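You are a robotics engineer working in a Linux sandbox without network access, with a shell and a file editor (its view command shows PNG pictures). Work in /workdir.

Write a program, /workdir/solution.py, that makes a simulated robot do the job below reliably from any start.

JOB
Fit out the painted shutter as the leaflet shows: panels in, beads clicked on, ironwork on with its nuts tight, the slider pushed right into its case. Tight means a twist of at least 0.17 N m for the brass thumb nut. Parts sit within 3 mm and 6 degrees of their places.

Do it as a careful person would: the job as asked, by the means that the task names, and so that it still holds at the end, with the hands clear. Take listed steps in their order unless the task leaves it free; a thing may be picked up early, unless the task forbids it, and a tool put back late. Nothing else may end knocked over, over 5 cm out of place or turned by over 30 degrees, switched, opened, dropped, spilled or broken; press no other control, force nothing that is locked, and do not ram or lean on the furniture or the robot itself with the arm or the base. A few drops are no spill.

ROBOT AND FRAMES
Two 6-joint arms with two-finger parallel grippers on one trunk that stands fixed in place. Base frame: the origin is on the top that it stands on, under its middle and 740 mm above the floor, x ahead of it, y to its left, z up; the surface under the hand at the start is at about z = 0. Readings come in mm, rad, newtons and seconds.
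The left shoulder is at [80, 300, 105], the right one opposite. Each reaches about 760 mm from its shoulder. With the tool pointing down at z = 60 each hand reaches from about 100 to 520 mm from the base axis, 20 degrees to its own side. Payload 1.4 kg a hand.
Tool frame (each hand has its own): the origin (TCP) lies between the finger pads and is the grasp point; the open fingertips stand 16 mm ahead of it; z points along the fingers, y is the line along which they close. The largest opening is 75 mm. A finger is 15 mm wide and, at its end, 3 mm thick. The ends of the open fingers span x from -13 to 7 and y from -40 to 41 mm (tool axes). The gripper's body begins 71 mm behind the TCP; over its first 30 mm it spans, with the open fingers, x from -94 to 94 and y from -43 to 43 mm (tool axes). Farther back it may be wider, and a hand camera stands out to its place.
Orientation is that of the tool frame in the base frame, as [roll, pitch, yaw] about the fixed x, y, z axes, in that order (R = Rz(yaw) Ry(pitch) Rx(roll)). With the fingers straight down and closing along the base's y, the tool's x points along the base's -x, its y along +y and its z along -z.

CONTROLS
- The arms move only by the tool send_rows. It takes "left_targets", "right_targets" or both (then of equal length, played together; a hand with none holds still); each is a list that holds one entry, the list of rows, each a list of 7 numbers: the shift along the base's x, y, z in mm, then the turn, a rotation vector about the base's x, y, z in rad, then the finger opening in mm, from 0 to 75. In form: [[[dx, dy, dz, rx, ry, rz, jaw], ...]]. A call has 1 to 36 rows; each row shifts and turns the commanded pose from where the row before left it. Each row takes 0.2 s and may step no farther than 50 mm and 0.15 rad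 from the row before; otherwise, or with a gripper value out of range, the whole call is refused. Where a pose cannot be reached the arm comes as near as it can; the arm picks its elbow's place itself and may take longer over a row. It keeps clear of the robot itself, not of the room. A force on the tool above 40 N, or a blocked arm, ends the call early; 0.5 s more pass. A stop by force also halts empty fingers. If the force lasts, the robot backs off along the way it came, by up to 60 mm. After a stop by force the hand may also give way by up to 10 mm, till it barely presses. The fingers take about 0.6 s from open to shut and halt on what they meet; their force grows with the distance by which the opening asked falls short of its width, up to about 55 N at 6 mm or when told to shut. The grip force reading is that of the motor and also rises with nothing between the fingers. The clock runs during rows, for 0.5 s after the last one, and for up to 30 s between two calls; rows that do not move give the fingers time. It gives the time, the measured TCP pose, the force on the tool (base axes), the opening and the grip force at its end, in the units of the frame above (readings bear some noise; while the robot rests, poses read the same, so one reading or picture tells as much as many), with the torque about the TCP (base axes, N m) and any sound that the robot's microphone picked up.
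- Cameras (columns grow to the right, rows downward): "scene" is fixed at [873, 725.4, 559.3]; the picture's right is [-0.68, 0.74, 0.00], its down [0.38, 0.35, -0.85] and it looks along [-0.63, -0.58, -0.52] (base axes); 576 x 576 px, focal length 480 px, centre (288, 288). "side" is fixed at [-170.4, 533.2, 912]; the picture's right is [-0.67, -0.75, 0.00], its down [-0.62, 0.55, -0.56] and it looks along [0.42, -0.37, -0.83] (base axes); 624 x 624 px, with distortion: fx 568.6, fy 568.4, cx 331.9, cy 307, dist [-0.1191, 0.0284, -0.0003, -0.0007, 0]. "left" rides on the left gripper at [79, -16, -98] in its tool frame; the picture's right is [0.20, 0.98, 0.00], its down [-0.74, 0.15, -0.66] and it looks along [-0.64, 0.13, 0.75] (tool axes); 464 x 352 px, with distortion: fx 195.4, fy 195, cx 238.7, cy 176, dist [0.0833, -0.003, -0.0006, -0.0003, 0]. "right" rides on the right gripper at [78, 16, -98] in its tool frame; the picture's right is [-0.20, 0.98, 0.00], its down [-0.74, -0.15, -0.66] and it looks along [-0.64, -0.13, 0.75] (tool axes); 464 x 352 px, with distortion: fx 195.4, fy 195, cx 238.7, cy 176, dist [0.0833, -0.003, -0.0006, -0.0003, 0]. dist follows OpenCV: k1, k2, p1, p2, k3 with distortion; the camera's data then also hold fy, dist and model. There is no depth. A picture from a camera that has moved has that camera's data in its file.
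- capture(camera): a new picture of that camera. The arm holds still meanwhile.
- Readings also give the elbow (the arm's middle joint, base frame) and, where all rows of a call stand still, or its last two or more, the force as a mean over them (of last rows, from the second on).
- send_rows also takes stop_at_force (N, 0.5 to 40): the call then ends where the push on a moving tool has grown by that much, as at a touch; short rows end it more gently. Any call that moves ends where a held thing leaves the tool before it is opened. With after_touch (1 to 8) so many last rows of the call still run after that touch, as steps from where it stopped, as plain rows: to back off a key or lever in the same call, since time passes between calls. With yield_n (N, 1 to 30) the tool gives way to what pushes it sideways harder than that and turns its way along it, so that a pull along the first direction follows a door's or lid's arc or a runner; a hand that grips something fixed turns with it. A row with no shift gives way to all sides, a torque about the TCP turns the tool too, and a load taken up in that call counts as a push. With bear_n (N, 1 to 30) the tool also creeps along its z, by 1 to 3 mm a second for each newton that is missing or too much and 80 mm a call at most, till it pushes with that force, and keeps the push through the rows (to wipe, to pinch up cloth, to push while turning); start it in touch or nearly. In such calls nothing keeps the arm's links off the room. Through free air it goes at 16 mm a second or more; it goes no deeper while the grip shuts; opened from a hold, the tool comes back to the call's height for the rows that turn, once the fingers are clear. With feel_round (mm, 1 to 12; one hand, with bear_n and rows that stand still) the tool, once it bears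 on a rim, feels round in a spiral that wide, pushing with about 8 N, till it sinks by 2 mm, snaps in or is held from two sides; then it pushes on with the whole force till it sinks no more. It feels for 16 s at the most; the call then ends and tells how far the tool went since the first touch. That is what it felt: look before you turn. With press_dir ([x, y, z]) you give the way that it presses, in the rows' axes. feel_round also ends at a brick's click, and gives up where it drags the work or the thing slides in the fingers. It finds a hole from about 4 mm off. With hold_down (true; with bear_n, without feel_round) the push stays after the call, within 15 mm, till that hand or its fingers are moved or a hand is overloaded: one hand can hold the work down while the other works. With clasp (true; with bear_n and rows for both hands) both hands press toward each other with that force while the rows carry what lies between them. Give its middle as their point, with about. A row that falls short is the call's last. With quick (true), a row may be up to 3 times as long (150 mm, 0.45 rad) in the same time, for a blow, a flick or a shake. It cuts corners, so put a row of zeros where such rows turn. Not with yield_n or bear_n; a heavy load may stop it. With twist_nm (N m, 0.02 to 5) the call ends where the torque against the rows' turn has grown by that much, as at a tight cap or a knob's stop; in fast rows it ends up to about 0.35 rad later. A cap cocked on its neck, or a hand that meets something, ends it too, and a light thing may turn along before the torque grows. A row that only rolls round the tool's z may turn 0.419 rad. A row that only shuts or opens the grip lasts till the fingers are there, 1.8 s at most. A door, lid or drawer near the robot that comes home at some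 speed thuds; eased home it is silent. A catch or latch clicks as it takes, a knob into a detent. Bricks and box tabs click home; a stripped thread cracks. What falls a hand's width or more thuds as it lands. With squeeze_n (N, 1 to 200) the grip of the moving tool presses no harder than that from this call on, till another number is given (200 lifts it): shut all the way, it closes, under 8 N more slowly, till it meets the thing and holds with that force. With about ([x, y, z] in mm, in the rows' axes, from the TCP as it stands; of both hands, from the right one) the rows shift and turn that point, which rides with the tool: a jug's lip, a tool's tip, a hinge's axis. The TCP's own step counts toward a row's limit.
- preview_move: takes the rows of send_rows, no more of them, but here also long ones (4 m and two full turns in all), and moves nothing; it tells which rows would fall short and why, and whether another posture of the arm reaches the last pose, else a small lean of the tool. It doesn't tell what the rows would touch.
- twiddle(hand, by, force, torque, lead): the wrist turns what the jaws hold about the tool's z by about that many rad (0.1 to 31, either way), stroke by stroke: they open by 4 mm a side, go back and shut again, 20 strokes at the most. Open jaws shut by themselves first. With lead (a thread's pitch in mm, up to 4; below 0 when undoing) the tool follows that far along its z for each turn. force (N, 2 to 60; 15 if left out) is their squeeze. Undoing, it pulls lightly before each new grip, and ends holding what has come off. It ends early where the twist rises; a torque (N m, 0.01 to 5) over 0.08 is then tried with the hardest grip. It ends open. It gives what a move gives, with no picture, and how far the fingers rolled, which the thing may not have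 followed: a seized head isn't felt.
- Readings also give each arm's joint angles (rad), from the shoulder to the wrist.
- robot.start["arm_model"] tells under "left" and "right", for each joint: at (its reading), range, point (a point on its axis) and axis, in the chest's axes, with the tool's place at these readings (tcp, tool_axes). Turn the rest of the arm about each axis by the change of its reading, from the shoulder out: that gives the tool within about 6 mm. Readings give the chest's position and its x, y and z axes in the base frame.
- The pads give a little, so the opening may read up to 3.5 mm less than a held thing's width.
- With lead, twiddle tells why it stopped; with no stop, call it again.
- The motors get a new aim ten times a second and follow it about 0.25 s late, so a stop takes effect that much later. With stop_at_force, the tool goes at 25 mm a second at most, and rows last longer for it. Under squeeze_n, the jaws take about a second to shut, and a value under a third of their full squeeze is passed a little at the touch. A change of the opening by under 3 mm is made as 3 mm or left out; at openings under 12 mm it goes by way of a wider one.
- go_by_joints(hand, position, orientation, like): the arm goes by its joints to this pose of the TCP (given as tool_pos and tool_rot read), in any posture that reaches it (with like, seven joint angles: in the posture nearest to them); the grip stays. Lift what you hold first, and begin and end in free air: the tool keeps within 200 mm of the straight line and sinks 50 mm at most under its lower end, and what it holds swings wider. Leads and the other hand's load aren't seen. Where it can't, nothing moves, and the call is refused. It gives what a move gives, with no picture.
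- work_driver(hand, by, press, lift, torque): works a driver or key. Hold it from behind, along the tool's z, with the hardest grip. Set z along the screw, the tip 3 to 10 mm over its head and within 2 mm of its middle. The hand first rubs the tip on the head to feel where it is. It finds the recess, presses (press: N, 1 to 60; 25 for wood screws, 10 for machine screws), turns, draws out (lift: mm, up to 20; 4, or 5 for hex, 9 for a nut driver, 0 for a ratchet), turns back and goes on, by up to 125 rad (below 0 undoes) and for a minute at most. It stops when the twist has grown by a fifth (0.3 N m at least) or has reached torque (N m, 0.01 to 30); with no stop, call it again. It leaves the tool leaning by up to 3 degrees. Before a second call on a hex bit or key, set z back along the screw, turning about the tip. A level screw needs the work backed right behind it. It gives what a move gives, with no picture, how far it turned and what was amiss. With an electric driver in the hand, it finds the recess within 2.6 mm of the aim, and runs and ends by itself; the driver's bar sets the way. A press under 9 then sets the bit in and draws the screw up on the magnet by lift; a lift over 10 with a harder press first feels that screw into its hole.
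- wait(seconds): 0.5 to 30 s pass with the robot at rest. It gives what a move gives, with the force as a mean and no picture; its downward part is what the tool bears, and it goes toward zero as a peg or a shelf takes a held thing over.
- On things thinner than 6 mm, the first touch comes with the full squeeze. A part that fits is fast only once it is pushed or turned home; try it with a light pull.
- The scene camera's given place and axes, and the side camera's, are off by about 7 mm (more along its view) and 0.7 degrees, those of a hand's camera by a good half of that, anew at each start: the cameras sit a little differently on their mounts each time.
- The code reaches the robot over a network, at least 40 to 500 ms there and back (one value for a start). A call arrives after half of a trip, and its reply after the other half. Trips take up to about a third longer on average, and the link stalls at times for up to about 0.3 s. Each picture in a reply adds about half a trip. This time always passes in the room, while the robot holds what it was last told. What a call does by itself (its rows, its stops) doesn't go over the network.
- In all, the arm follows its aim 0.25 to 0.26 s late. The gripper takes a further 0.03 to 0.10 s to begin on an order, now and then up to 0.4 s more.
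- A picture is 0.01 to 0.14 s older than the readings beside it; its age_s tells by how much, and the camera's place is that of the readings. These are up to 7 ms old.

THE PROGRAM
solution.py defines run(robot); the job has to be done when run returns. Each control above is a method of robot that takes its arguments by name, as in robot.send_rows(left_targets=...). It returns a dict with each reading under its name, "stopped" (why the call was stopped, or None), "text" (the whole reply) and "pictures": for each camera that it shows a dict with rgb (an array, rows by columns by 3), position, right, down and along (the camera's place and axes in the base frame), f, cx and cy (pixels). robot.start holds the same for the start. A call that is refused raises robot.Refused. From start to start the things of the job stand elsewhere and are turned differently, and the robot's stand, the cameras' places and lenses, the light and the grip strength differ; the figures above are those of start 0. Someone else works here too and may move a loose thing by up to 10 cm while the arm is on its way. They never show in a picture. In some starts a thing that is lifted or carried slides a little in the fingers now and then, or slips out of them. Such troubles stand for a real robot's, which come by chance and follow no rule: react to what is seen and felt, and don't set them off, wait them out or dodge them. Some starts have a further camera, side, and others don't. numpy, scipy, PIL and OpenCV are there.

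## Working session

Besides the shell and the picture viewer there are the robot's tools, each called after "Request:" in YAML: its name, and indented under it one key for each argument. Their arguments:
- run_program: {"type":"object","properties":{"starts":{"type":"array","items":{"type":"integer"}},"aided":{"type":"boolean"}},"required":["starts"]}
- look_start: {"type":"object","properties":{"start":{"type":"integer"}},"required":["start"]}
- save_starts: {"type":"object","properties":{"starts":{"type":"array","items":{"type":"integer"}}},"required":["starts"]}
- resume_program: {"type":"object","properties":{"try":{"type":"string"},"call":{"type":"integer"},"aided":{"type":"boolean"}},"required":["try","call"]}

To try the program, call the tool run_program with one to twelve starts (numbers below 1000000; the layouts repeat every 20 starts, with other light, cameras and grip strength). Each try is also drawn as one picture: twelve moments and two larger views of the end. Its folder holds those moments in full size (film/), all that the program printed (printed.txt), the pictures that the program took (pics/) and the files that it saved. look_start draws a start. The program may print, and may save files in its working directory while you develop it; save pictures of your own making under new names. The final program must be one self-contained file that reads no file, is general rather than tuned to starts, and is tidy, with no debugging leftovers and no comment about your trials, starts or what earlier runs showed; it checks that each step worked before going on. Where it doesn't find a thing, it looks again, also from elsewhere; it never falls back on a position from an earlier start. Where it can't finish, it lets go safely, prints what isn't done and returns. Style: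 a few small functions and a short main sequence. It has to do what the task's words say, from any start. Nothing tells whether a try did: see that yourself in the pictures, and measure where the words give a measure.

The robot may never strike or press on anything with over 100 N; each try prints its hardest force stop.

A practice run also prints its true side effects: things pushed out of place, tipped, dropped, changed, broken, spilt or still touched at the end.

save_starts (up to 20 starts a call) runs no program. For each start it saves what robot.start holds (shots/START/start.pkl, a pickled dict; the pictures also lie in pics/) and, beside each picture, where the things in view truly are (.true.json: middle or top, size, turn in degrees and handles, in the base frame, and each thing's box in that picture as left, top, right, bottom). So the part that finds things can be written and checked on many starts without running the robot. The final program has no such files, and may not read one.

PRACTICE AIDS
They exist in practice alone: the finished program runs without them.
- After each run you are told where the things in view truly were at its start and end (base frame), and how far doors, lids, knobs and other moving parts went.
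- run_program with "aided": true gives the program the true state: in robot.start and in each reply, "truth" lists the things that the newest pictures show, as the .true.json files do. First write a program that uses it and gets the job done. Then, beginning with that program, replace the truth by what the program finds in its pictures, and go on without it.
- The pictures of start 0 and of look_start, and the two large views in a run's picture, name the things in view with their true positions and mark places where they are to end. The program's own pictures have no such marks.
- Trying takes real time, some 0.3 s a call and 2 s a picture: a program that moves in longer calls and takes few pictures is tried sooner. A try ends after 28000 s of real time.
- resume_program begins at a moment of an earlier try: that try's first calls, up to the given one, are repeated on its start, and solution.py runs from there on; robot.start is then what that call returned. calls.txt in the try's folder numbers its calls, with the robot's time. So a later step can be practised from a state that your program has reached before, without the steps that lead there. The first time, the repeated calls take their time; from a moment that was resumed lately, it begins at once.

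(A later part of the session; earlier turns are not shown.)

```bash
cd /workdir && cat src/d_plan.py
```

```text
# ---------------------------------------------------------------- planning

# The leaflet on its stand behind the board, and the wall at the bench's end.
ROOM = Shape([(np.vstack([box((240, 440), (-245, 245), [0]), box([340], (-245, 245), [290])]), ANY),
              (box((-900, 900), (-900, -765), (0, 900)), ANY)])
# The arms' feet and the camera mast, in the robot's axes.
TRUNK = Shape([(rod((60, y, 0), (60, y, 170), 48), ANY) for y in (300, -300)]
              + [(box((25, 97), (y - 102, y + 102), (0, 8)), ANY) for y in (300, -300)]
              + [(rod((0, 0, 0), (0, 0, 55), 55), ANY), (rod((0, 0, 0), (0, 0, 600), 25), ANY)])

RELAY = 2.5      # the cost of setting a part down on its way
CRAMPED = 4      # the cost of a grip where the hand grazes something
SLIDE = 122      # how far outside its place the slider starts
# Ways to push a bead along: the degrees by which the pad faces off the wall, the fingers' opening and the cost.
SHOVES = [(20, 56, 0), (40, 34, .7), (65, 26, 1.5), (0, 0, 3)]
# A part that is let go this many degrees from a stance topples into it.
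LEAN = {"long bead": 30, "short bead": 30, "handle": 28, "nut": 14, "slider": 13}


class Grip:
    """A way to hold a part: the pads' place, the tool's turn and tilt when the part is rolled so, and the width held.

    A makeshift grip serves to move a part, but not to fit it.
    """

    def __init__(self, point, roll, degrees, tilt, width, cost, makeshift):
        self.tilt, self.makeshift = tilt, makeshift
        self.pose = (shift(*point) @ turn(0, -np.radians(roll)) @ spot(0, 0, 0, degrees) @ turn(1, -np.radians(tilt))
                     @ DOWN @ shift(0, 0, -9))
        self.width, self.opening, self.cost = width, width + 12, cost + (tilt / (50 if roll else 30)) ** 2


def grips(point, turns, width, cost=0., tilts=range(-20, 41, 5), roll=0, makeshift=False):
    return [Grip(point, roll, degrees, tilt, width, cost, makeshift) for degrees in turns for tilt in tilts]


ALONG, ACROSS, WIDE = (0, 180), (90, 270), range(-45, 46, 5)
# Tilts for turning a nut, with their costs: the nearer the wrist is to being over it, the less the arm has to swing.
TURNING = {-20: 5, -10: 3, 0: 1.2, 10: 0, 20: 0, 30: 1}


def bead_grips(end):
    """Grips on a bead's middle and near its ends; on its side or its back, by the very fingertips, to topple it."""
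    ways = []
    for y, z, width, roll in ((0, 10.5, 18, 0), (9.5, 7, 14, 90), (-9.5, 7, 14, -90), (0, -1, 18, 180)):
        ways += grips((0, y, z), ALONG, width, roll=roll)
        for x in (end, -end):
            ways += grips((x, y, z), ALONG, width, 1, range(-45, 46, 15), roll, True)
    return ways


GRIPS = {"panel": grips((0, 0, 20), ALONG, 40) + grips((0, 0, 20), ACROSS, 60, .3),
         "long bead": bead_grips(52),
         "short bead": bead_grips(28),
         "hinge": grips((0, 29.6, 12), ALONG, 15) + grips((0, 29.6, 11), ACROSS, 51, .3),
         "case": grips((5, 0, 14), ALONG, 17),
         "handle": (grips((0, 0, 33), ALONG, 10) + grips((28, 0, 30), ALONG, 10, 1) + grips((-28, 0, 30), ALONG, 10, 1)
                    + grips((0, 3, 36.3), ALONG, 10, roll=102)),
         "nut": ([g for tilt, cost in TURNING.items() for g in grips((0, 0, 15), range(0, 360, 20), 24, cost, [tilt])]
                 + grips((0, 0, 15), range(0, 360, 20), 24, tilts=(-20, 0), makeshift=True)
                 + grips((0, 1, 13.8), ACROSS, 24, tilts=WIDE, roll=90)
                 + grips((0, 2, 9.8), ALONG, 20, 1, WIDE, 90)
                 + grips((0, 0, 9), ACROSS, 24, tilts=WIDE, roll=180)
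                 + grips((0, 0, 9), (0, 30, 60, 120, 150, 180, 210, 240, 300, 330), 24, tilts=[0], roll=180)),
         "slider": (grips((-41.5, 0, 28), range(0, 360, 30), 15.5, tilts=(0, 10, 20, 30))
                    + grips((-41.5, 2, 26.5), ACROSS, 15.5, tilts=WIDE, roll=82)
                    + grips((-41.5, -2, 26.5), ACROSS, 15.5, tilts=WIDE, roll=-82))}


# A finger at several heights z of the tool: how far it reaches back along x, and how thick it is.
SECTIONS = ((13, -6, 3), (7, -12, 4.5), (0, -20, 6), (-12, -31, 8), (-30, -48, 15), (-52, -55, 25))
FINGER = Shape([(np.vstack([box((5, back), (0, thick), [z]) for z, back, thick in some]), BLACK)
                for some in (SECTIONS[:4], SECTIONS[3:])])


def hand_points(opening):
    """Points (x, y, z, radius) that cover the fingers, the hand, its camera and the wrist, in tool axes."""
    points = [(x, s * (opening / 2 + t), z, 0) for z, back, thick in SECTIONS for x in np.linspace(5, back, 3)
              for t in (0, thick) for s in (1, -1)]
    points += [(x, y, -83, 13) for x in np.linspace(opening / 3 - 108, 0, 4) for y in (-40, 0, 40)]
    return np.array(points + [(79, 16, -98, 20), (79, -16, -98, 20), (-44, 0, -130, 45)])


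def clearance(arm, tool, opening, parts, load=None):
    """Least distance of the hand, the wrist and a part in the hand from all else."""
    hand = hand_points(opening)
    wrist = tool @ inv(FLANGE) @ turn(2, -arm.angles(tool)[5])
    points = np.vstack([carry(tool, hand[:, :3]), carry(wrist, [(55, 0, 0), (0, 0, 74)])])
    radii = np.r_[hand[:, 3], 50, 50]
    if load:
        points = np.vstack([points, carry(tool @ load.pose, load.shape.skin)])
        radii = np.r_[radii, np.zeros(len(load.shape.skin))]
    things = [(SHUTTER, np.eye(4)), (ROOM, np.eye(4)), (TRUNK, arm.stand @ inv(arm.foot))]
    near = [(p.shape, p.pose) for p in parts if norm(p.pose[:3, 3] - tool[:3, 3]) < p.shape.radius + 130]
    gaps = [(shape.distance(carry(inv(pose), points)) - radii).min() for shape, pose in things + near]
    if near:
        x, y, z = carry(inv(tool), np.vstack([carry(pose, shape.skin) for shape, pose in near])).T
        gaps.append(FINGER.distance(np.c_[x, abs(y) - opening / 2, z]).min())
    return min(gaps)


def reach_cost(arm, tools):
    """0 where tool poses, and those a little above them, are well within reach; more toward its limits."""
    there, above = arm.angles(tools), arm.angles(shift(0, 0, 20) @ tools)
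    spare = np.minimum(arm.slack(there), arm.slack(above))
    return np.where(spare > .015, 2 * ramp(spare, .15, .015) ** 2 + 5 * stretch(above), np.inf)


def room_cost(arm, tool, opening, parts):
    gap = clearance(arm, shift(0, 0, 6) @ tool, opening, parts)
    cost = CRAMPED * ramp(gap, 6, 0) + 20 * ramp(gap, 0, -10) + 2 * sum(apart(tool, bad) < 12 for bad in arm.shunned)
    return cost if arm.reaches(tool) else np.inf


def cheapest(choices, extra):
    """The least (cost, choice) of such pairs after a dearer reckoning adds extra(*choice) to each."""
    best = np.inf, None
    for cost, choice in sorted(choices, key=lambda pair: pair[0]):
        if cost >= best[0]:
            break
        best = min(best, (cost + extra(*choice), choice), key=lambda pair: pair[0])
    return best


def stroke(arm, place, tilt, parts):
    """The longest run of tool poses, turning clockwise, along which a hand so tilted can turn a nut on its stud."""
    facing, runs = spot(*place[:3, 3], np.degrees(np.arctan2(*(place - arm.stand)[1::-1, 3]))), [[]]
    for grip in grips((0, 0, 18), range(140, -141, -7), 24, tilts=[tilt]):
        tool = facing @ grip.pose
        above = arm.angles(shift(0, 0, 15) @ tool)
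        if (arm.slack(above) > .06 and stretch(above) < .25
                and clearance(arm, tool, 34, parts) > 1 and arm.reaches(tool)):
            runs[-1].append(tool)
        else:
            runs.append([])
    return max((run for run in runs if len(run) > 4), key=len, default=[])


def stroke_cost(run, tools):
    """The cost of putting a nut on with these tool poses: the more of the run is left from there, the less."""
    alike = np.einsum("aij,bij->ab", tools[:, :3, :3], np.reshape(run, (-1, 4, 4))[:, :3, :3]) > 2.994
    return np.where(alike, 40 / np.arange(len(run), 0, -1), np.inf).min(1, initial=np.inf)


def transfer(arms, kind, source, places, parts, final=False):
    """The cheapest way (cost, (arm, grip, pose)) for one hand to bring a part from a pose to one of some places."""
    ways = [g for g in GRIPS[kind] if source[2] @ g.pose[:, 2] < -.65 and abs(source[2] @ g.pose[:, 1]) < .5
            and places[0][2] @ g.pose[:, 2] < (-.7 if final else -.2) and not (final and g.makeshift)]
    poses, choices = np.array([g.pose for g in ways]), []
    for arm in arms if ways else []:
        take = reach_cost(arm, source @ poses) + [g.cost for g in ways]
        if take.min() == np.inf:
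            continue
        for pose in places:
            cost = take + reach_cost(arm, pose @ poses)
            if final and kind == "slider":
                cost += reach_cost(arm, pose @ shift(SLIDE, 0, 0) @ poses)
            if final and kind == "nut":
                cost += np.min([stroke_cost(run, pose @ poses) for run in arm.strokes.values()], 0)
            choices += [(c, (arm, g, pose)) for c, g in zip(cost, ways) if c < np.inf]
    return cheapest(choices, lambda arm, g, pose: sum(room_cost(arm, p @ g.pose, g.opening, parts) for p in (source, pose)))


def shove(arms, bead, parts):
    """The cheapest way (cost, (arm, tool poses, opening)) for a finger's pad to push a bead's end aslant, off a wall."""
    corners, choices = carry(bead.pose, bead.shape.corners), []
    floor = corners[:, 2].min()
    for arm, end, side, (degrees, opening, cost) in itertools.product(arms, (0, 180), (1, -1), SHOVES):
        along = spot(*bead.middle()[:2], floor + 19, heading(bead.pose) + end)
        length, width, _ = carry(inv(along), corners).max(0)
        hand = spot(0, side * degrees / 20, 0, side * degrees) @ spot(opening / 2, 5 * side, 0, 90 * side) @ DOWN
        tools = np.array([arm.leaned(along @ shift(x - length, (y - width) * side, 0) @ hand)
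                          for x, y in ((-8, 3.5), (0, 3.5), (48, 30))])
        blocked = np.cumsum(abs(ground(carry(along, box(length + np.arange(5, 55, 5), [0], [0])), parts) - floor) > 3) > 0
        choices.append((reach_cost(arm, tools).max() + blocked.mean() + cost, (arm, tools, opening)))

    def cramp(arm, tools, opening):
        return room_cost(arm, shift(0, 0, -5) @ tools[0], opening, parts) + room_cost(arm, tools[-1], opening, parts) / 10

    return cheapest(choices, cramp)


def free_spots(arms, kind, roll, parts, margin=2):
    """Level places, clear of all else and away from the arms' feet, where a part can lie in a stance."""
    corners = carry(laid(kind, roll), SHAPES[kind].corners)
    low, high = corners.min(0) - margin, corners.max(0) + margin
    sole = box(*(np.linspace(low[i], high[i], int((high[i] - low[i]) / 7) + 2) for i in (0, 1)), [3])
    things = [(p.shape, p.pose) for p in parts] + [(TRUNK, arms[0].stand @ inv(arms[0].foot))]
    for x, y in itertools.product((-215, -185, -90, 0, 90, 180), range(-400, 401, 40)):
        if min(norm(arm.stand[:2, 3] - (x, y)) for arm in arms) < 190:
            continue
        z = ground(np.array([[x, y, 0.]]))[0]
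        for degrees in [0] if kind == "nut" else range(0, 180, 45):
            above = carry(spot(x, y, z, degrees), sole)
            if (SHUTTER.distance(above - (0, 0, 4)).max() < 0 and SHUTTER.distance(above).min() > 1.5
                    and all(thing.distance(carry(inv(there), np.vstack([above, above + 24 * UP]))).min() > 12
                            for thing, there in things)):
                yield from (spot(x, y, z, degrees + more) for more in range(0, 360, 45 if kind == "nut" else 180))


def toppling(kind, roll):
    """The next stance on the way to upright, and the roll at which the part is let go to fall into it."""
    toward = 90 if roll == 180 else 0
    return toward, toward + np.sign(roll) * LEAN.get(kind, 0)


def plan(arms, part, place, parts):
    """The next move (cost, (arm, grip, pose)) for a part: to its place, or first to a spot on the way there."""
    kind, roll, others = part.kind, stance(part.kind, part.pose), [p for p in parts if p is not part]

    def onward(ground_pose, lying):
        source, (toward, held_at) = ground_pose @ laid(kind, lying), toppling(kind, lying)
        if lying:
            cost = transfer(arms, kind, source, [ground_pose @ laid(kind, held_at)], others)[0]
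            return cost + RELAY + onward(ground_pose, toward)
        return min(transfer(arms, kind, source, variants(kind, place), others, True)[0], 2 * RELAY if roll else np.inf)

    for arm in arms if kind == "nut" else []:
        arm.strokes = {tilt: stroke(arm, place, tilt, others) for tilt in TURNING}
    if entered(kind, part.pose, place):
        return transfer(arms, kind, part.pose, [min(variants(kind, place), key=lambda p: apart(p, part.pose))], others, True)
    best = transfer(arms, kind, part.pose, variants(kind, place), others, True)
    for lying, held_at, enough in [(*toppling(kind, roll), RELAY)] + [(roll, roll, 12)] * bool(roll):
        moves = []
        for pose in free_spots(arms, kind, lying, others, 8 if roll or "bead" in kind else 2) if best[0] > enough else []:
            cost, move = transfer(arms, kind, part.pose, [pose @ laid(kind, held_at)], others)
            way = sum(norm((pose - end)[:2, 3]) for end in (part.pose, place))
            moves.append((cost + RELAY + way / 1000, (move, pose)))
        cost, choice = cheapest(moves, lambda _, pose: onward(pose, lying))
        if cost < best[0]:
            best = cost, choice[0]
    return best
```

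```bash
cd /workdir && cat src/a_model.py
```

```text
"""Fits out the painted shutter: panels, beads, ironwork, nuts and slider.

All poses are 4 x 4 matrices in mm, in shutter axes: the origin lies on the bench under the shutter's
middle, x points toward the hinge side, z up. A part's own origin is the middle of its underside, with
x along its length. The hand cameras fit edge models of the shutter and the parts to each picture;
every such fit also refines a model of the arm's errors.
"""
import copy
import itertools

import cv2
import numpy as np
from numpy.linalg import inv, norm
from scipy.ndimage import map_coordinates
from scipy.optimize import linprog
from scipy.spatial import ConvexHull
from scipy.spatial.transform import Rotation

# ---------------------------------------------------------------- poses


def shift(x, y, z):
    T = np.eye(4)
    T[:3, 3] = x, y, z
    return T


def turn(axis, angle):
    T, i, j = np.eye(4), (axis + 1) % 3, (axis + 2) % 3
    T[i, i] = T[j, j] = np.cos(angle)
    T[j, i], T[i, j] = np.sin(angle), -np.sin(angle)
    return T


def spot(x, y, z, degrees=0):
    return shift(x, y, z) @ turn(2, np.radians(degrees))


def from_vector(d):
    T = shift(*d[:3])
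    T[:3, :3] = cv2.Rodrigues(np.array(d[3:], float))[0]
    return T


def to_vector(T):
    return np.r_[T[:3, 3], Rotation.from_matrix(T[:3, :3]).as_rotvec()]


def carry(T, points):
    return np.asarray(points) @ T[:3, :3].T + T[:3, 3]


def unit(v):
    return v / np.maximum(norm(v, axis=-1, keepdims=True), 1e-9)


def ramp(value, zero, one):
    return ((value - zero) / (one - zero)).clip(0, 1)


def spread(mm, degrees):
    """Standard deviations of a pose, as six numbers."""
    return np.r_[np.broadcast_to(mm, 3), np.radians(np.broadcast_to(degrees, 3))]


def heading(T):
    return np.degrees(np.arctan2(T[1, 0], T[0, 0]))


def apart(A, B):
    """How far the origins of two poses, and points 50 mm from them, lie apart."""
    return norm(to_vector(inv(A) @ B) * (1, 1, 1, 50, 50, 50))


# ---------------------------------------------------------------- shapes

ANY, RED, PLY, TEAL, ORANGE, BLACK, BRASS, STEEL, BENCH = range(9)
# Weighted log brightness, log red / green and log blue / green of each material.
COLOURS = np.array([[2.05, .17, -.27], [1.98, .60, -.32], [2.20, .16, -.34], [2.18, -.40, -.03],
                    [2.02, .60, -.60], [1.72, .06, -.06], [1.95, .33, -1.2], [2.05, .08, -.10],
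                    [2.05, .18, -.26]])
BOARD_RGB = np.array([157, 133, 92])
BOARD, TOP, PLATE = 9.0, 36.7, 3.0    # heights of the board, of the shutter's face and of an iron plate


def box(xs, ys, zs):
    return np.array(list(itertools.product(xs, ys, zs)), float)


def rod(a, b, radius, sides=16):
    axis = unit(np.subtract(b, a))
    u = unit(np.cross(axis, (0, 1, 0) if abs(axis[1]) < .9 else (1, 0, 0)))
    t = np.arange(sides) * 2 * np.pi / sides
    ring = radius * (1 + 3.3 / sides ** 2) * (np.outer(np.cos(t), u) + np.outer(np.sin(t), np.cross(axis, u)))
    return np.vstack([ring + a, ring + b])


class Shape:
    """Convex solids, each (corners, material), and upright holes, each (x, y, radius), in its plate."""

    def __init__(self, solids, holes=()):
        self.solids, self.holes = solids, holes
        self.corners = np.vstack([corners for corners, _ in solids])
        self.materials = np.array([material for _, material in solids])
        planes, first, ends, faces = [], [], [], []
        for corners, _ in solids:
            hull = ConvexHull(corners)
            sides, face = np.unique(hull.equations.round(4) + 0., axis=0, return_inverse=True)
            first.append(sum(map(len, planes)))
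            planes.append(sides)
            face = face.ravel() + first[-1]
            for (f, k), g in np.ndenumerate(hull.neighbors):
                if g > f and face[f] != face[g]:
                    ends.append(corners[np.delete(hull.simplices[f], k)])
                    faces.append((face[f], face[g]))
        self.planes, self.first = np.vstack(planes), np.array(first)
        self.ends, self.faces = np.array(ends), np.array(faces)
        self.radius = norm(self.corners, axis=1).max()
        self.middle = (self.corners.min(0) + self.corners.max(0)) / 2
        skin = np.linspace(self.ends[:, 0], self.ends[:, 1], 15).reshape(-1, 3)
        self.skin = skin[np.unique((skin // 9).astype(int), axis=0, return_index=True)[1]]

    def hit(self, eye, rays):
        """Multiple of each ray at which it first meets the shape, and the material and the normal there."""
        slope = (rays @ self.planes[:, :3].T + 1e-12).astype(np.float32)
        t = -(self.planes[:, :3] @ eye + self.planes[:, 3]).astype(np.float32) / slope
        enter = np.maximum.reduceat(np.where(slope < 0, t, -1e9), self.first, 1)
        leave = np.minimum.reduceat(np.where(slope > 0, t, 1e9), self.first, 1)
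        enter[(enter > leave) | (enter < 0)] = 1e9
        depth = enter.min(1)
        return depth, self.materials[enter.argmin(1)], self.planes[abs(t - depth[:, None]).argmin(1), :3]

    def distance(self, points):
        heights = (points @ self.planes[:, :3].T + self.planes[:, 3]).astype(np.float32)
        return np.maximum.reduceat(heights, self.first, 1).min(1)


STUDS = [(88.3, 125), (88.3, -125), (-93, 175), (-93, 15), (-93, -45)]
PINS = [(88.3, 151), (88.3, 99), (88.3, -99), (88.3, -151), (-77, -165), (-109, -165)]


def shutter_shape():
    """The frame with its rebates, tongues, studs and pins, on its board on the bench."""
    solids = []
    for zs, x, y in (((TOP - 10, TOP), 46, 55.8), ((BOARD, TOP - 10), 37.4, 47.4)):
        solids += [(box((s * x, s * 125), (-200, 200), zs), RED) for s in (1, -1)]
        solids += [(box((-x, x), ys, zs), RED) for ys in ((-200, -85 - y), (y - 85, 85 - y), (85 + y, 200))]
    for middle, s in itertools.product((85, -85), (1, -1)):
        solids += [(box((s * 47.6, s * 52.4), (middle - 58.5, middle + 58.5), (TOP, TOP + 4.8)), PLY),
                   (box((-29.7, 29.7), (middle + s * 57.6, middle + s * 62.4), (TOP, TOP + 4.8)), PLY),
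                   (box((s * 85, s * 137), (2 * middle, 2.5 * middle), (BOARD, BOARD + 10)), PLY)]
    solids += [(rod((x, y, TOP), (x, y, TOP + 13.5), 2.7, 8), STEEL) for x, y in STUDS]
    solids += [(rod((x, y, TOP), (x, y, TOP + 6.6), 2.1, 8), STEEL) for x, y in PINS]
    return Shape(solids + [(box((-149.7, 229.2), (-449, 449), (0, BOARD)), PLY),
                           (box((-900, 900), (-1500, 1500), (-50, 0)), BENCH)])


def bead_shape(length):
    return Shape([(box((.4 - length / 2, length / 2 - .4), (-8.55, 8.55), (.6, 13.1)), TEAL)])


BOW = [(-57, 0, 6), (-40, 0, 25), (-20, 0, 36.8), (20, 0, 36.8), (40, 0, 25), (57, 0, 6)]
SHUTTER = shutter_shape()
SHAPES = {
    "panel": Shape([(box((-54.9, 54.9), (-45, 45), (1.2, 9.3)), ORANGE),
                    (box((-30, 30), (-20.2, 20.2), (9.3, 20.5)), ORANGE)]),
    "long bead": bead_shape(138),
    "short bead": bead_shape(80),
    "hinge": Shape([(box((-36, 36), (-37, 22), (0, PLATE)), BLACK), (box((-25, 25), (22, 29), (0, PLATE)), BLACK),
                    (rod((-25, 29.6, 7.6), (25, 29.6, 7.6), 7.3), BLACK)],
                   [(0, -14.8, 3.6), (26, -14.8, 3), (-26, -14.8, 3)]),
    "case": Shape([(box((-84, 84), (-22, 22), (0, 3.4)), BLACK),
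                   (box((-29, 84), (-8.6, 8.6), (3.4, 18)), BLACK)],
                  [(-69, 0, 3.7), (51, 16, 3.1), (51, -16, 3.1)]),
    "handle": Shape([(box((s * 52, s * 95), (-13, 13), (0, PLATE)), BLACK) for s in (1, -1)]
                    + [(rod(a, b, 5.1, 12), BLACK) for a, b in zip(BOW, BOW[1:])],
                    [(80, 0, 3.6), (-80, 0, 3.6)]),
    "nut": Shape([(rod((0, 0, 8), (0, 0, 19.6), 11.7, 24), BRASS), (rod((0, 0, 0), (0, 0, 8), 7.5), BRASS),
                  (rod((0, 0, -.1), (0, 0, 19.7), 2.7, 12), ANY)]),
    "slider": Shape([(box((-62, 62), (-5, 5), (0, 10)), STEEL),
                     (np.vstack([rod((-41.5, 0, 20.7), (-41.5, 0, 31), 7.8),
                                 rod((-41.5, 0, 31), (-41.5, 0, 33.6), 5.2)]), BRASS)]),
}
# The leaflet's steps, in order: each kind of part with its places.
STEPS = {
    "panel": [spot(0, y, TOP - 10, 90) for y in (85, -85)],
    "long bead": [spot(x, y, TOP, 90) for y in (85, -85) for x in (50, -50)],
    "short bead": [spot(0, y, TOP) for y in (-145, -25, 25, 145)],
    "hinge": [spot(103.1, y, TOP, -90) for y in (-125, 125)],
    "case": [spot(-93, -114, TOP, -90)],
    "handle": [spot(-93, 95, TOP, -90)],
    "nut": [spot(x, y, TOP + PLATE) for x, y in STUDS],
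    "slider": [spot(-93, -150, TOP + 3.8, -90)],
}
UP, OUTSIDE = np.array([0., 0, 1]), np.array([0., -1, 0])
# For each kind: the side it comes from, how far from its place it first meets something, and how far when it is in.
ENTRIES = {"panel": (UP, 11, 0), "long bead": (UP, 5, 0), "short bead": (UP, 13.5, 0), "hinge": (UP, 13.5, 0),
           "case": (UP, 13.5, 0), "handle": (UP, 13.5, 0), "nut": (UP, 10.5, 4.2), "slider": (OUTSIDE, 110.5, 0)}
TWO_WAY = ("panel", "long bead", "short bead", "handle", "nut")    # alike after half a turn
# The stances in which parts may lie besides upright, as degrees of roll about their x.
ROLLS = {"long bead": (90, -90, 180), "short bead": (90, -90, 180), "handle": (102,), "nut": (62, 90, 180),
         "slider": (82, -82)}


def rolled(kind, degrees):
    return shift(*SHAPES[kind].middle) @ turn(0, np.radians(degrees)) @ shift(*-SHAPES[kind].middle)


def laid(kind, roll):
    """A part's pose when it is rolled so and touches the level 0."""
    corners = SHAPES[kind].corners
    return shift(0, 0, corners[:, 2].min() - carry(rolled(kind, roll), corners)[:, 2].min()) @ rolled(kind, roll)


def stance(kind, pose):
    """The roll of the stance that is nearest to a pose."""
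    return max((0, *ROLLS.get(kind, ())), key=lambda roll: (pose @ rolled(kind, -roll))[2, 2])


def variants(kind, pose):
    """The poses in which a part is the same as in this one."""
    turns = range(0, 360, 20) if kind == "nut" else (0, 180) if kind in TWO_WAY else [0]
    return [pose @ spot(0, 0, 0, degrees) for degrees in turns]


def nearest_alike(kind, pose, other):
    """Of the poses that look like this one, the nearest to another.

    A bead's groove is too faint to see; where all else is even, the bead is taken to have tipped outward.
    """
    alike = variants(kind, pose) + (variants(kind, pose @ rolled(kind, 180)) if "bead" in kind else [])
    return max(alike, key=lambda p: np.trace(p[:3, :3].T @ other[:3, :3]) + .3 * p[:2, 2] @ unit(p[:2, 3]))


def way_to_go(kind, pose, place):
    """How far a part is from its place along its way in; infinite where it is off that way."""
    out, miss = ENTRIES[kind][0], (pose - place)[:3, 3]
    askew = min(norm(to_vector(inv(p) @ pose)[3:]) for p in variants(kind, place))
    return miss @ out if norm(np.cross(miss, out)) < (9 if kind == "slider" else 4.5) and askew < .25 else np.inf


def entered(kind, pose, place):
    return way_to_go(kind, pose, place) < ENTRIES[kind][1] - 2


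class Trouble(Exception):
    """A step did not work out."""


class Part:
    """A part where it is believed to be; a held part's pose is relative to the tool."""

    def __init__(self, kind, pose, score=0.):
        self.kind, self.shape, self.pose, self.score = kind, SHAPES[kind], pose, score
        self.fitted = self.whole = self.sure = self.studied = False

    def middle(self):
        return carry(self.pose, self.shape.middle)

    def level(self):
        return (self.pose @ rolled(self.kind, -stance(self.kind, self.pose)))[2, 2] > np.cos(.04)

    def overlaps(self, other):
        return any(p.shape.distance(carry(inv(p.pose) @ q.pose, .7 * q.shape.skin + .3 * q.shape.middle)).min() < 0
                   for p, q in ((self, other), (other, self)))
```

```bash
cd /workdir && cat src/b_vision.py
```

```text
# ---------------------------------------------------------------- pictures


def tint(rgb):
    """Colours in the terms of COLOURS."""
    v = np.log(np.maximum(rgb, 0) + 8)
    return np.stack([.45 * v.mean(-1), v[..., 0] - v[..., 1], v[..., 2] - v[..., 1]], -1)


class View:
    """A picture with its lens, its camera's pose and a mask of the pixels that show the room."""

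    def __init__(self, picture):
        self.rgb = picture["rgb"].astype(np.float32)
        self.focal = np.array([picture["f"], picture.get("fy", picture["f"])])
        self.centre = np.array([picture["cx"], picture["cy"]]) - .5
        self.lens = np.array(picture.get("dist", np.zeros(5)))
        self.pose = shift(*picture["position"])
        axes = np.array([picture["right"], picture["down"], picture["along"]]).T
        self.pose[:3, :3] = Rotation.from_matrix(axes).as_matrix()
        self.free = np.zeros(self.rgb.shape[:2], bool)
        self.free[2:-2, 2:-2] = True

    def pixels(self, points):
        """Where points, given in the camera's axes, are seen."""
        x, y = (np.clip(points[..., i] / np.maximum(points[..., 2], 1), -2, 2) for i in (0, 1))
        r, k = x * x + y * y, self.lens
        scale = 1 + r * (k[0] + k[1] * r)
        return self.centre + self.focal * np.stack([x * scale + 2 * k[2] * x * y + k[3] * (r + 2 * x * x),
                                                    y * scale + 2 * k[3] * x * y + k[2] * (r + 2 * y * y)], -1)

    def normals(self, points, tangents):
        """Normals of edges in the picture, and the pixels that these edges move per mm along each axis."""
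        normal = unit(self.pixels(points + .1 * unit(tangents)) - self.pixels(points))[:, ::-1] * (1, -1)
        moves = [((self.pixels(points + d) - self.pixels(points - d)) * normal).sum(1) for d in np.eye(3) / 2]
        return normal, np.stack(moves, 1)

    def shows(self, pixels):
        i = np.rint(pixels).astype(int)
        return self.free[i[..., 1].clip(0, self.free.shape[0] - 1), i[..., 0].clip(0, self.free.shape[1] - 1)]

    def without(self, parts, material):
        """A copy that does not show what these parts have of a material."""
        view, known = copy.copy(self), np.zeros(self.free.shape, np.uint8)
        for part in parts:
            for corners, m in part.shape.solids:
                points = carry(inv(self.pose) @ part.pose, corners)
                if m == material and points[:, 2].min() > 20:
                    cv2.fillConvexPoly(known, cv2.convexHull(np.rint(self.pixels(points)).astype(np.int32)), 1)
        view.free = self.free & (cv2.dilate(known, np.ones((3, 3))) == 0)
        return view

    def colours(self, pixels):
        u = pixels.astype(np.float32)
        return cv2.remap(self.rgb, u[..., 0], u[..., 1], cv2.INTER_CUBIC, borderMode=cv2.BORDER_REPLICATE)


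def cast(scene, rays):
    """First hits of rays from the camera in a scene of (shape, pose in the camera's axes)."""
    depth, material, normal = np.full(len(rays), 1e9), np.full(len(rays), ANY), np.zeros_like(rays)
    for shape, pose in scene:
        some = np.flatnonzero(norm(np.cross(unit(rays), pose[:3, 3]), axis=1) < shape.radius)
        if len(some):
            t, m, n = shape.hit(inv(pose)[:3, 3], rays[some] @ pose[:3, :3])
            nearer = t < depth[some]
            some = some[nearer]
            depth[some], material[some], normal[some] = t[nearer], m[nearer], n[nearer] @ pose[:3, :3].T
    return depth, material, normal


def edge_points(shape, eye, focal):
    """Points with tangents, about 3 pixels apart, on the edges and hole rims that face the eye."""
    front = (shape.planes[:, :3] @ eye + shape.planes[:, 3] > 0)[shape.faces]
    sharp = shape.planes[shape.faces, :3].prod(1).sum(1) < .6
    a, b = shape.ends[(front[:, 0] != front[:, 1]) | (front[:, 0] & sharp)].transpose(1, 0, 2)
    sight = (a + b) / 2 - eye
    counts = np.ceil(norm(np.cross(b - a, unit(sight)), axis=1) * focal / norm(sight, axis=1) / 3)
    counts = counts.astype(int).clip(1, 150)
    edge = np.repeat(np.arange(len(counts)), counts)
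    t = (np.arange(len(edge)) - (np.cumsum(counts) - counts)[edge] + .5) / counts[edge]
    points, tangents = [a[edge] + (b - a)[edge] * t[:, None]], [(b - a)[edge]]
    for x, y, radius in shape.holes:
        sight = eye - (x, y, 0)
        if focal * (2 * radius * sight[2] - PLATE * norm(sight[:2])) / (sight @ sight) < 3.5:
            continue
        angle = np.arctan2(eye[1] - y, eye[0] - x) + np.radians(range(-75, 76, 25))
        out = np.c_[np.cos(angle), np.sin(angle), 0 * angle]
        points.append(radius * out + (x, y, PLATE))
        tangents.append(np.cross(out, (0, 0, 1)))
    return np.vstack(points), np.vstack(tangents), np.arange(sum(map(len, points))) >= len(edge)


def outline(view, shape, pose, scene, creases):
    """Visible points of a shape's edges, in the camera's axes.

    Each comes with its normal, its moves, the materials on both sides and its flank: 0 or 1 at the ends, else 2.
    """
    points, tangents, rim = edge_points(shape, inv(pose)[:3, 3], view.focal[0])
    flank = np.where(rim | (abs(tangents[:, 0]) > abs(tangents[:, 1])), 2, points[:, 0] > 0)
    points, tangents = carry(pose, points), tangents @ pose[:3, :3].T
    keep = view.shows(view.pixels(points)) & (points[:, 2] > 20) & (norm(points, axis=1) < 680)
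    points, tangents, rim, flank = points[keep], tangents[keep], rim[keep], flank[keep]
    normal, moves = view.normals(points, tangents)
    aside = .5 * moves / np.maximum((moves ** 2).sum(1, keepdims=True), 1e-9)
    (t0, m0, n0), (t1, m1, n1) = cast(scene, points - aside), cast(scene, points + aside)
    hidden_by = (1 - np.maximum(t0, t1)) * norm(points, axis=1)
    keep = (hidden_by < 2.5) & (rim | (m0 != m1) | (abs(t0 - t1) > .04) | creases & ((n0 * n1).sum(1) < .6))
    sides = np.where(rim[:, None], ANY, np.c_[m0, m1])
    return points[keep], normal[keep], moves[keep], sides[keep], flank[keep]


def find_edges(view, pixels, normal, sides, reach):
    """Offset along each normal to the edge that best parts the expected materials, and its merit."""
    if not len(pixels):
        return np.zeros(0), np.zeros(0)
    steps = np.arange(-reach - 2.5, reach + 2.6, .5)
    line, along = pixels[:, None] + steps[:, None] * normal[:, None], normal[:, None, ::-1] * (1, -1)
    rgb = sum(view.colours(line + k * along) for k in (-1, 0, 1)) / 3
    slope = norm(rgb[:, 2:] - rgb[:, :-2], axis=-1)
    slope = (slope[:, :-2] + 2 * slope[:, 1:-1] + slope[:, 2:]) / 4
    before, here, after = slope[:, 2:-4], slope[:, 3:-3], slope[:, 4:-2]
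    colour, steps = tint(rgb), steps[5:-5]
    change, due = colour[:, 9:-1] - colour[:, 1:-9], (COLOURS[sides[:, 1]] - COLOURS[sides[:, 0]])[:, None]
    size, vague = norm(change, axis=-1), np.isin(sides, (ANY, STEEL))
    merit = (unit(change) * unit(due)).sum(-1) * (.6 * ramp(size, 0, .12) + .4 * ramp(size, 0, .4))
    for k, seen in enumerate((colour[:, 1:-9], colour[:, 9:-1])):
        off = norm((seen - COLOURS[sides[:, k], None])[..., 1:], axis=-1)
        merit *= np.exp(-(off / np.where(sides[:, k, None] == BRASS, 1.4, .7)) ** 2)
    plain = np.where((sides == BRASS).sum(1, keepdims=True) == 1, .22, .4) * ramp(size, 0, .15)
    merit = np.where(vague.any(1)[:, None], .7 * ramp(size, 0, .25), np.maximum(merit, plain))
    merit = np.where((sides == (ANY, BLACK)).all(1)[:, None], ramp(change[..., 0], 0, -.25), merit)
    merit *= (here >= before) & (here > after) & view.shows(line[:, 5:-5])
    merit *= ramp(here, 1, 5)
    best = np.arange(len(pixels)), (merit * np.exp(-.4 * (steps / reach) ** 2)).argmax(1)
    fine = .25 * (before - after)[best] / np.minimum((before - 2 * here + after)[best], -1e-6)
    return steps[best[1]] + fine.clip(-.5, .5), np.where(merit[best] > .2, merit[best], 0)


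def edge_terms(view, shape, pose, scene, reach, creases=False):
    """Normal equations for a small move of a shape in the camera's axes; per flank, points that fit and all points."""
    points, normal, moves, sides, flank = outline(view, shape, pose, scene, creases)
    offset, merit = find_edges(view, view.pixels(points), normal, sides, reach)
    jacobian = np.c_[moves, np.cross(points, moves)]
    weight = merit / (1 + (offset / max(reach / 3, .7)) ** 2) * np.where((sides == BENCH).any(1), .3, 1)
    agreement = ramp(merit, 0, .45) * np.exp(-(offset / 1.5) ** 2)
    telling = np.where((sides[:, 0] != sides[:, 1]) | (sides[:, 0] == ANY), 1, .25)
    tally = np.array([np.bincount(flank, agreement * telling, 3), np.bincount(flank, telling, 3)])
    return jacobian.T @ (jacobian * weight[:, None]), jacobian.T @ (weight * offset), tally


def adjoint(T):
    """Turns a small move in T's own axes into one in the axes that T is given in."""
    R = T[:3, :3]
    return np.block([[R, np.cross(T[:3, 3], R.T).T], [np.zeros((3, 3)), R]])


def scene_of(view, parts):
    back = inv(view.pose)
    return [(SHUTTER, back)] + [(p.shape, back @ p.pose) for p in parts]


def fit_camera(view, expected, doubt, parts, reaches):
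    """Refines a camera's pose by the edges of the shutter and of the fitted parts.

    Returns its new covariance and the share of the shutter's edges that fit.
    """
    prior, known = inv(doubt), [0] + [i + 1 for i, p in enumerate(parts) if p.fitted]
    for reach in reaches:
        scene = scene_of(view, parts)
        hs, bs, tallies = zip(*(edge_terms(view, *scene[i], scene, reach) for i in known))
        doubt = inv(prior + sum(hs))
        view.pose = view.pose @ from_vector(-doubt @ (sum(bs) + prior @ to_vector(inv(expected) @ view.pose)))
    return doubt, tallies[0][0].sum() / (tallies[0][1].sum() + 20)


def fit_part(views, part, others, doubt, reaches=(8, 5, 3, 2, 2), about=None):
    """Refines a part's pose by its edges and scores it. Its doubt is about its own origin, or about another pose."""
    first = part.pose
    axes = adjoint(inv(shift(*first[:3, 3]) if about is None else about) @ first)
    prior = axes.T @ np.diag(doubt ** -2.) @ axes
    for reach in reaches:
        H, g, tally = prior.copy(), -prior @ to_vector(inv(first) @ part.pose), 0
        for view in views:
            scene = scene_of(view, others + [part])
            h, b, counts = edge_terms(view, *scene[-1], scene, reach, True)
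            link = adjoint(scene[-1][1])
            H, g, tally = H + link.T @ h @ link, g + link.T @ b, tally + counts
        part.pose = part.pose @ from_vector(np.linalg.solve(H, g))
    good, count = tally
    part.score = good.sum() / (count.sum() + 3) * ((good + .5) / (count + .5))[:2].min() ** .5
    part.whole = count[:2].min() > 1.5
    return part


# ---------------------------------------------------------------- finding things


def likeness(colour, material):
    """From 0 to 1: how much each colour looks like the material."""
    light, red, blue = np.moveaxis(colour, -1, 0)
    if material == TEAL:
        return ramp(red, 0, -.2)
    if material == RED:
        return ramp(red, .25, .4) * ramp(blue, -.55, -.45)
    if material == ORANGE:
        return ramp(red, .3, .45) * ramp(blue, -.25, -.4)
    if material == BRASS:
        return ramp(blue, -.5, -.75) * ramp(red, .62, .5)
    if material == STEEL:    # it mirrors the room, so it is known only by standing out
        around = cv2.medianBlur((colour * 60 + 80).clip(0, 255).astype(np.uint8), 21)
        return ramp(norm(colour - (around - 79.5) / 60, axis=-1), .06, .2)
    return ramp(blue, -.22, -.13) * ramp(abs(red - .05), .25, .15) * ramp(light, 2.2, 2.05)


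def shaded(colour, material):
    """From 0 to 1: whether each colour may be the material in deep shade."""
    hue = ramp(colour[..., 2], -.35, -.55) if material == BRASS else material == BLACK
    return hue * ramp(colour[..., 0], 1.65, 1.5)


def top_view(view, middle, half, z, cell):
    """Colours of a square of the level z from above, where they are seen, and the square's corner."""
    corner = np.subtract(middle, half)
    xs, ys = (corner[i] + np.arange(0, 2 * half, cell) for i in (0, 1))
    grid = np.stack([*np.meshgrid(xs, ys), np.full((len(ys), len(xs)), z)], -1)
    pixels = view.pixels(carry(inv(view.pose), grid))
    return tint(view.colours(pixels)), view.shows(pixels), corner


def white_balance(views):
    """Gains for red, green and blue that give the board its known colour."""
    points = box(range(-140, 221, 20), np.r_[-440:-239:20, 240:441:20], [BOARD])
    pixels = [view.pixels(carry(inv(view.pose), points)) for view in views]
    seen = np.vstack([view.colours(u[None])[0][view.shows(u)] for view, u in zip(views, pixels)])
    return (BOARD_RGB / np.median(seen, 0)).astype(np.float32)


def stencil(solids, degrees, cell, rim):
    """+1 inside the plans of solids turned by an angle, -1 in a band around them, each summing to one."""
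    half = int((norm(np.vstack(solids)[:, :2], axis=1).max() + rim) / cell + 2)
    x = np.arange(-half, half + 1) * cell
    hulls = [ConvexHull(carry(spot(0, 0, 0, degrees), corners)[:, :2]).equations for corners in solids]
    gap = np.min([np.max([a * x + b * x[:, None] + c for a, b, c in hull], 0) for hull in hulls], 0)
    inside, band = gap < .5, (gap > rim / 3) & (gap < rim)
    return (inside / inside.sum() - band / band.sum()).astype(np.float32)


def best_matches(layers, angles, cell, rim, least, most):
    """Peaks (score, x, y, degrees) of the match between top views and their solids, best first."""
    scores = np.array([np.min([cv2.filter2D(image.astype(np.float32), -1, stencil(solids, a, cell, rim),
                                            borderType=cv2.BORDER_CONSTANT) for image, solids in layers], 0)
                       for a in angles])
    best = cv2.GaussianBlur(scores.max(0), (0, 0), 1)
    peaks = np.argwhere((best > least) & (best >= cv2.dilate(best, np.ones((13, 13)))))
    return sorted(((best[r, c], c * cell, r * cell, angles[scores[:, r, c].argmax()]) for r, c in peaks))[::-1][:most]


def shutter_match(views, middle, half, angles):
    """The pose of the red frame that best explains the views."""
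    image = 0
    for view in views:
        colour, seen, corner = top_view(view, middle, half, TOP, 3)
        red = likeness(colour, RED)
        image = image + seen * (red - (1 - red) * ramp(colour[..., 2], -.2, -.3) * ramp(colour[..., 0], 1.9, 2.1))
    found = best_matches([(image, [corners for corners, _ in SHUTTER.solids[:5]])], angles, 3, 24, 0, 1)
    _, x, y, degrees = found[0] if found else (0, half, half, 0)
    return spot(corner[0] + x, corner[1] + y, 0, degrees)


def camera_guesses(view, doubt):
    """Poses that a camera may have, the more the greater the doubt, each also shifted to where the shutter is seen."""
    expected, count = view.pose, 6 if np.trace(doubt[3:, 3:]) < .006 else 24
    for d in [np.zeros(6), *np.random.default_rng(0).multivariate_normal(np.zeros(6), doubt, count)]:
        probe = copy.copy(view)
        probe.pose = expected @ from_vector(d)
        yield probe.pose
        yield inv(shutter_match([probe], (0, 0), 330, range(-14, 15, 2))) @ probe.pose


def ground(points, parts=()):
    """Heights of what lies uppermost at some points."""
    eye = np.r_[points[:, :2].mean(0), 5000]
    scene = [(SHUTTER, shift(*-eye))] + [(p.shape, shift(*-eye) @ p.pose) for p in parts]
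    return (1 - cast(scene, points * (1, 1, 0) - eye)[0].clip(max=1)) * eye[2]


def resting(shape, pose, parts):
    """The poses in which a shape may rest about there: level, and aslant where it lies across an edge."""
    middle, skin = carry(pose, shape.middle), carry(pose, shape.skin)
    under = ground(skin, parts)
    poses = [shift(0, 0, np.sort(under)[len(under) // 2] - skin[:, 2].min() + shape.corners[:, 2].min()) @ pose]
    if np.ptp(under) > 2:
        lift, a, b = linprog([1, 0, 0], -np.c_[np.ones(len(skin)), (skin - middle)[:, :2]], skin[:, 2] - under,
                             bounds=[(None, None), (-.5, .5), (-.5, .5)]).x
        poses.append(shift(*middle) @ from_vector([0, 0, lift, *np.arctan([b, -a]), 0]) @ shift(*-middle) @ pose)
    return poses


def on_sight_line(view, seen, kind, degrees, roll, parts):
    """Resting poses of a part, so turned and rolled, whose middle the camera sees where it sees a point."""
    shape, sight, poses = SHAPES[kind], view.pose[:3, 3] - seen, []
    for level in (BOARD, 0, 25, 45):
        pose = spot(0, 0, level, degrees) @ laid(kind, roll)
        middle = carry(pose, shape.middle)
        pose = shift(*seen + sight * (middle - seen)[2] / sight[2] - middle) @ pose
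        for guess in resting(shape, pose, parts):
            higher = carry(guess, shape.middle)[2] - middle[2]
            guess = shift(*sight[:2] * higher / sight[2], 0) @ guess
            if abs(higher) < 11 and all(apart(guess, other) > 2 for other in poses):
                poses.append(guess)
    return poses


def inside_score(views, part):
    """From 0 to 1: whether the part's body has its colour and enough of it is in view."""
    mix, score = np.random.default_rng(0), 1.
    for material in set(part.shape.materials) - {STEEL, ANY}:
        points = np.vstack([mix.dirichlet(np.full(len(corners), 1.5 / len(corners)), 60) @ corners
                            for corners, m in part.shape.solids if m == material])
        pixels = [view.pixels(carry(inv(view.pose) @ part.pose, points)) for view in views]
        seen = np.array([view.shows(u) for view, u in zip(views, pixels)])
        colour = np.array([tint(view.colours(u[None])[0]) for view, u in zip(views, pixels)])
        like = np.maximum(likeness(colour, material), shaded(colour, material))
        score *= ramp(seen.mean(1).max(), .1, .4) * ramp((like * seen).sum() / (seen.sum() + 1), .1, .6)
    return score


def refit(views, kind, pose, others):
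    """A part that lies about there, fitted and scored. Only several views can tell its height and its slant."""
    part = Part(kind, pose)
    doubt = spread((8, 8, .4), (.3, .3, 8)) if part.level() else spread((8, 8, 2), (5, 5, 8))
    fit_part(views, part, others, doubt, (5, 3, 3, 2, 2) if kind == "nut" else (8, 5, 3, 2, 2))
    if len(views) > 1:
        fit_part(views, part, others, spread(2, 3), (5, 3, 2, 2))
    part.score *= inside_score(views, part)
    return part


def examine(views, kind, pose, others):
    """The part that best fits the views, of those that lie about there in any of the ways that look much alike."""
    ways = {"hinge": [(degrees, 0) for degrees in (0, 90, 180, 270)], "case": [(0, 0), (180, 0)],
            "long bead": [(0, 0), (0, 90)], "short bead": [(0, 0), (0, 90)],
            "nut": [(0, 0), (0, 180)] + list(itertools.product(range(0, 360, 20), (62, 90)))}
    found, seen = [Part(kind, pose)], carry(pose, SHAPES[kind].middle)
    far = norm(views[0].pose[:3, 3] - seen) > 290
    for degrees, roll in ways.get(kind, [(0, stance(kind, pose))]):
        found += [refit(views, kind, guess, others)
                  for guess in on_sight_line(views[0], seen, kind, heading(pose) + degrees, roll, others)]
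        if kind == "nut" and len(views) == 1 and (far or not .2 < max(p.score for p in found) < .68):
            break
    return max(found, key=lambda p: p.score * (1 if p.pose[2, 2] > .998 else .93))


def coverage(views, shape, point, others):
    """A function that tells, for poses of a shape near a point, how much of its colour they cover in the views."""
    chance, corner = np.random.default_rng(0), np.r_[point[:2] - 140, -10]
    cells = np.moveaxis(np.indices((70, 70, 28)), 0, -1) * 4. + corner
    columns, votes = cells.reshape(-1, 28, 3), []
    buried = (ground(columns[:, 0], others).reshape(70, 70, 1) - cells[..., 2]).clip(-8, 8)
    for view in views:
        there = carry(inv(view.pose), columns)
        pixels, scene = view.pixels(there), scene_of(view, others)
        seen = view.shows(pixels) & np.stack([cast(scene, there[:, k])[0] > .98 for k in range(28)], 1)
        colour, material = tint(view.colours(pixels)), shape.materials[0]
        like = np.maximum(2 * ramp(likeness(colour, material), 0, .5), 1.2 * shaded(colour, material))
        votes.append((seen * (like - 1)).reshape(buried.shape))
    body = np.vstack([chance.dirichlet(np.full(len(c), 1.5 / len(c)), 3000) @ c for c, _ in shape.solids])
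    areas = [len(np.unique(np.delete(body, axis, 1) // 3, axis=0)) for axis in range(3)]
    body = chance.choice(body[np.unique(body // 5, axis=0, return_index=True)[1]], 100)

    def covered(poses):
        points = np.moveaxis(poses[:, :3, :3] @ body.T + poses[:, :3, 3:] - corner[:, None], 1, 0) / 4
        total = -sum(areas) * map_coordinates(buried, points, order=1, cval=8).clip(0).mean(1)
        for view, vote in zip(views, votes):
            sight = unit(view.pose[:3, 3] - poses[:, :3, 3])[:, None] @ poses[:, :3, :3]
            total += abs(sight[:, 0]) @ areas * map_coordinates(vote, points, order=1).mean(1)
        return total

    return covered


def tumbled(views, kind, point, others):
    """The part, at any slant near a point, that best explains the views; found by many random climbs."""
    shape, chance = SHAPES[kind], np.random.default_rng(0)
    views = [view.without(others, shape.materials[0]) for view in views]
    covered = coverage(views, shape, point, others)
    state = np.c_[chance.uniform(-100, 100, (600, 3)) * (1, 1, .25) + (*point[:2], 30), chance.normal(0, (1, 1, 2), (600, 3))]
    poses, scores = np.tile(np.eye(4), (600, 1, 1)), np.full(600, -np.inf)
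    for k, step in enumerate(np.geomspace(1.5, .1, 120)):
        tried, moved = state + step * chance.normal(0, spread(12, 20), state.shape), poses.copy()
        moved[:, :3, :3] = Rotation.from_rotvec(tried[:, 3:]).as_matrix()
        moved[:, :3, 3] = tried[:, :3] - moved[:, :3, :3] @ shape.middle
        score = covered(moved)
        better = score > scores
        state[better], poses[better], scores[better] = tried[better], moved[better], score[better]
        if k == 20:    # all go on from the best spots, each in its own turn
            state[:, :3], scores[:] = chance.choice(state[np.argsort(-scores)[:20], :3], 600), -np.inf
    leads = []
    for pose in poses[np.argsort(-scores)[:300]]:
        if len(leads) < 16 and all(apart(nearest_alike(kind, pose, lead), lead) > 16 for lead in leads):
            leads.append(pose)
    leads += [leads[0] @ shift(*shape.middle) @ spot(0, 0, 0, degrees) @ shift(*-shape.middle) @ rolled(kind, roll)
              for degrees in range(0, 360, 90) for roll in (0, 180)]

    def fitted(pose):
        part = refit(views, kind, fit_part(views, Part(kind, pose), others, spread(5, 10), (8, 6, 4)).pose, others)
        part.score *= ramp(covered(part.pose[None])[0] / max(scores.max(), 1), .3, .85)
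        return part

    best = max(map(fitted, leads), key=lambda p: p.score)
    return [best] + [fitted(best.pose @ from_vector(d)) for d in chance.normal(0, spread(3, 5), (10, 6))]


def plan_layers(view, kind, roll, middle, half, fitted):
    """For each material of a part: how much the view from above looks like it, and the part's low solids of it."""
    layers = []
    for material in set(SHAPES[kind].materials) - {ANY}:
        solids = [carry(laid(kind, roll), corners) for corners, m in SHAPES[kind].solids if m == material]
        height = solids[0][:, 2].mean()
        colour, seen, _ = top_view(view.without(fitted, material), middle[:2], half, middle[2] + height + 1, 2)
        layers.append((likeness(colour, material) * seen, [c for c in solids if c[:, 2].mean() < height + 12]))
    return layers


def detect(view, kind, middle, half, fitted):
    """Loose parts of one kind that the view shows on or near a level square, best first."""
    found = []
    for roll in (0, *ROLLS[kind]) if kind in ("handle", "slider") else [0]:
        layers = plan_layers(view, kind, roll, middle, half, fitted)
        angles = range(0, 1 if kind == "nut" else 180 if kind in TWO_WAY and not roll else 360, 6)
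        if min(image.sum() for image, _ in layers) > 20:
            poses = [spot(*np.add(middle, (x - half, y - half, 0)), degrees) @ laid(kind, roll)
                     for _, x, y, degrees in best_matches(layers, angles, 2, 12, .25, 3 if roll else 6)]
            found += [examine([view], kind, pose, fitted) for pose in poses if pose[0, 3] < 300]
    return sorted((p for p in found if p.pose[0, 3] < 260), key=lambda p: -p.score)
```

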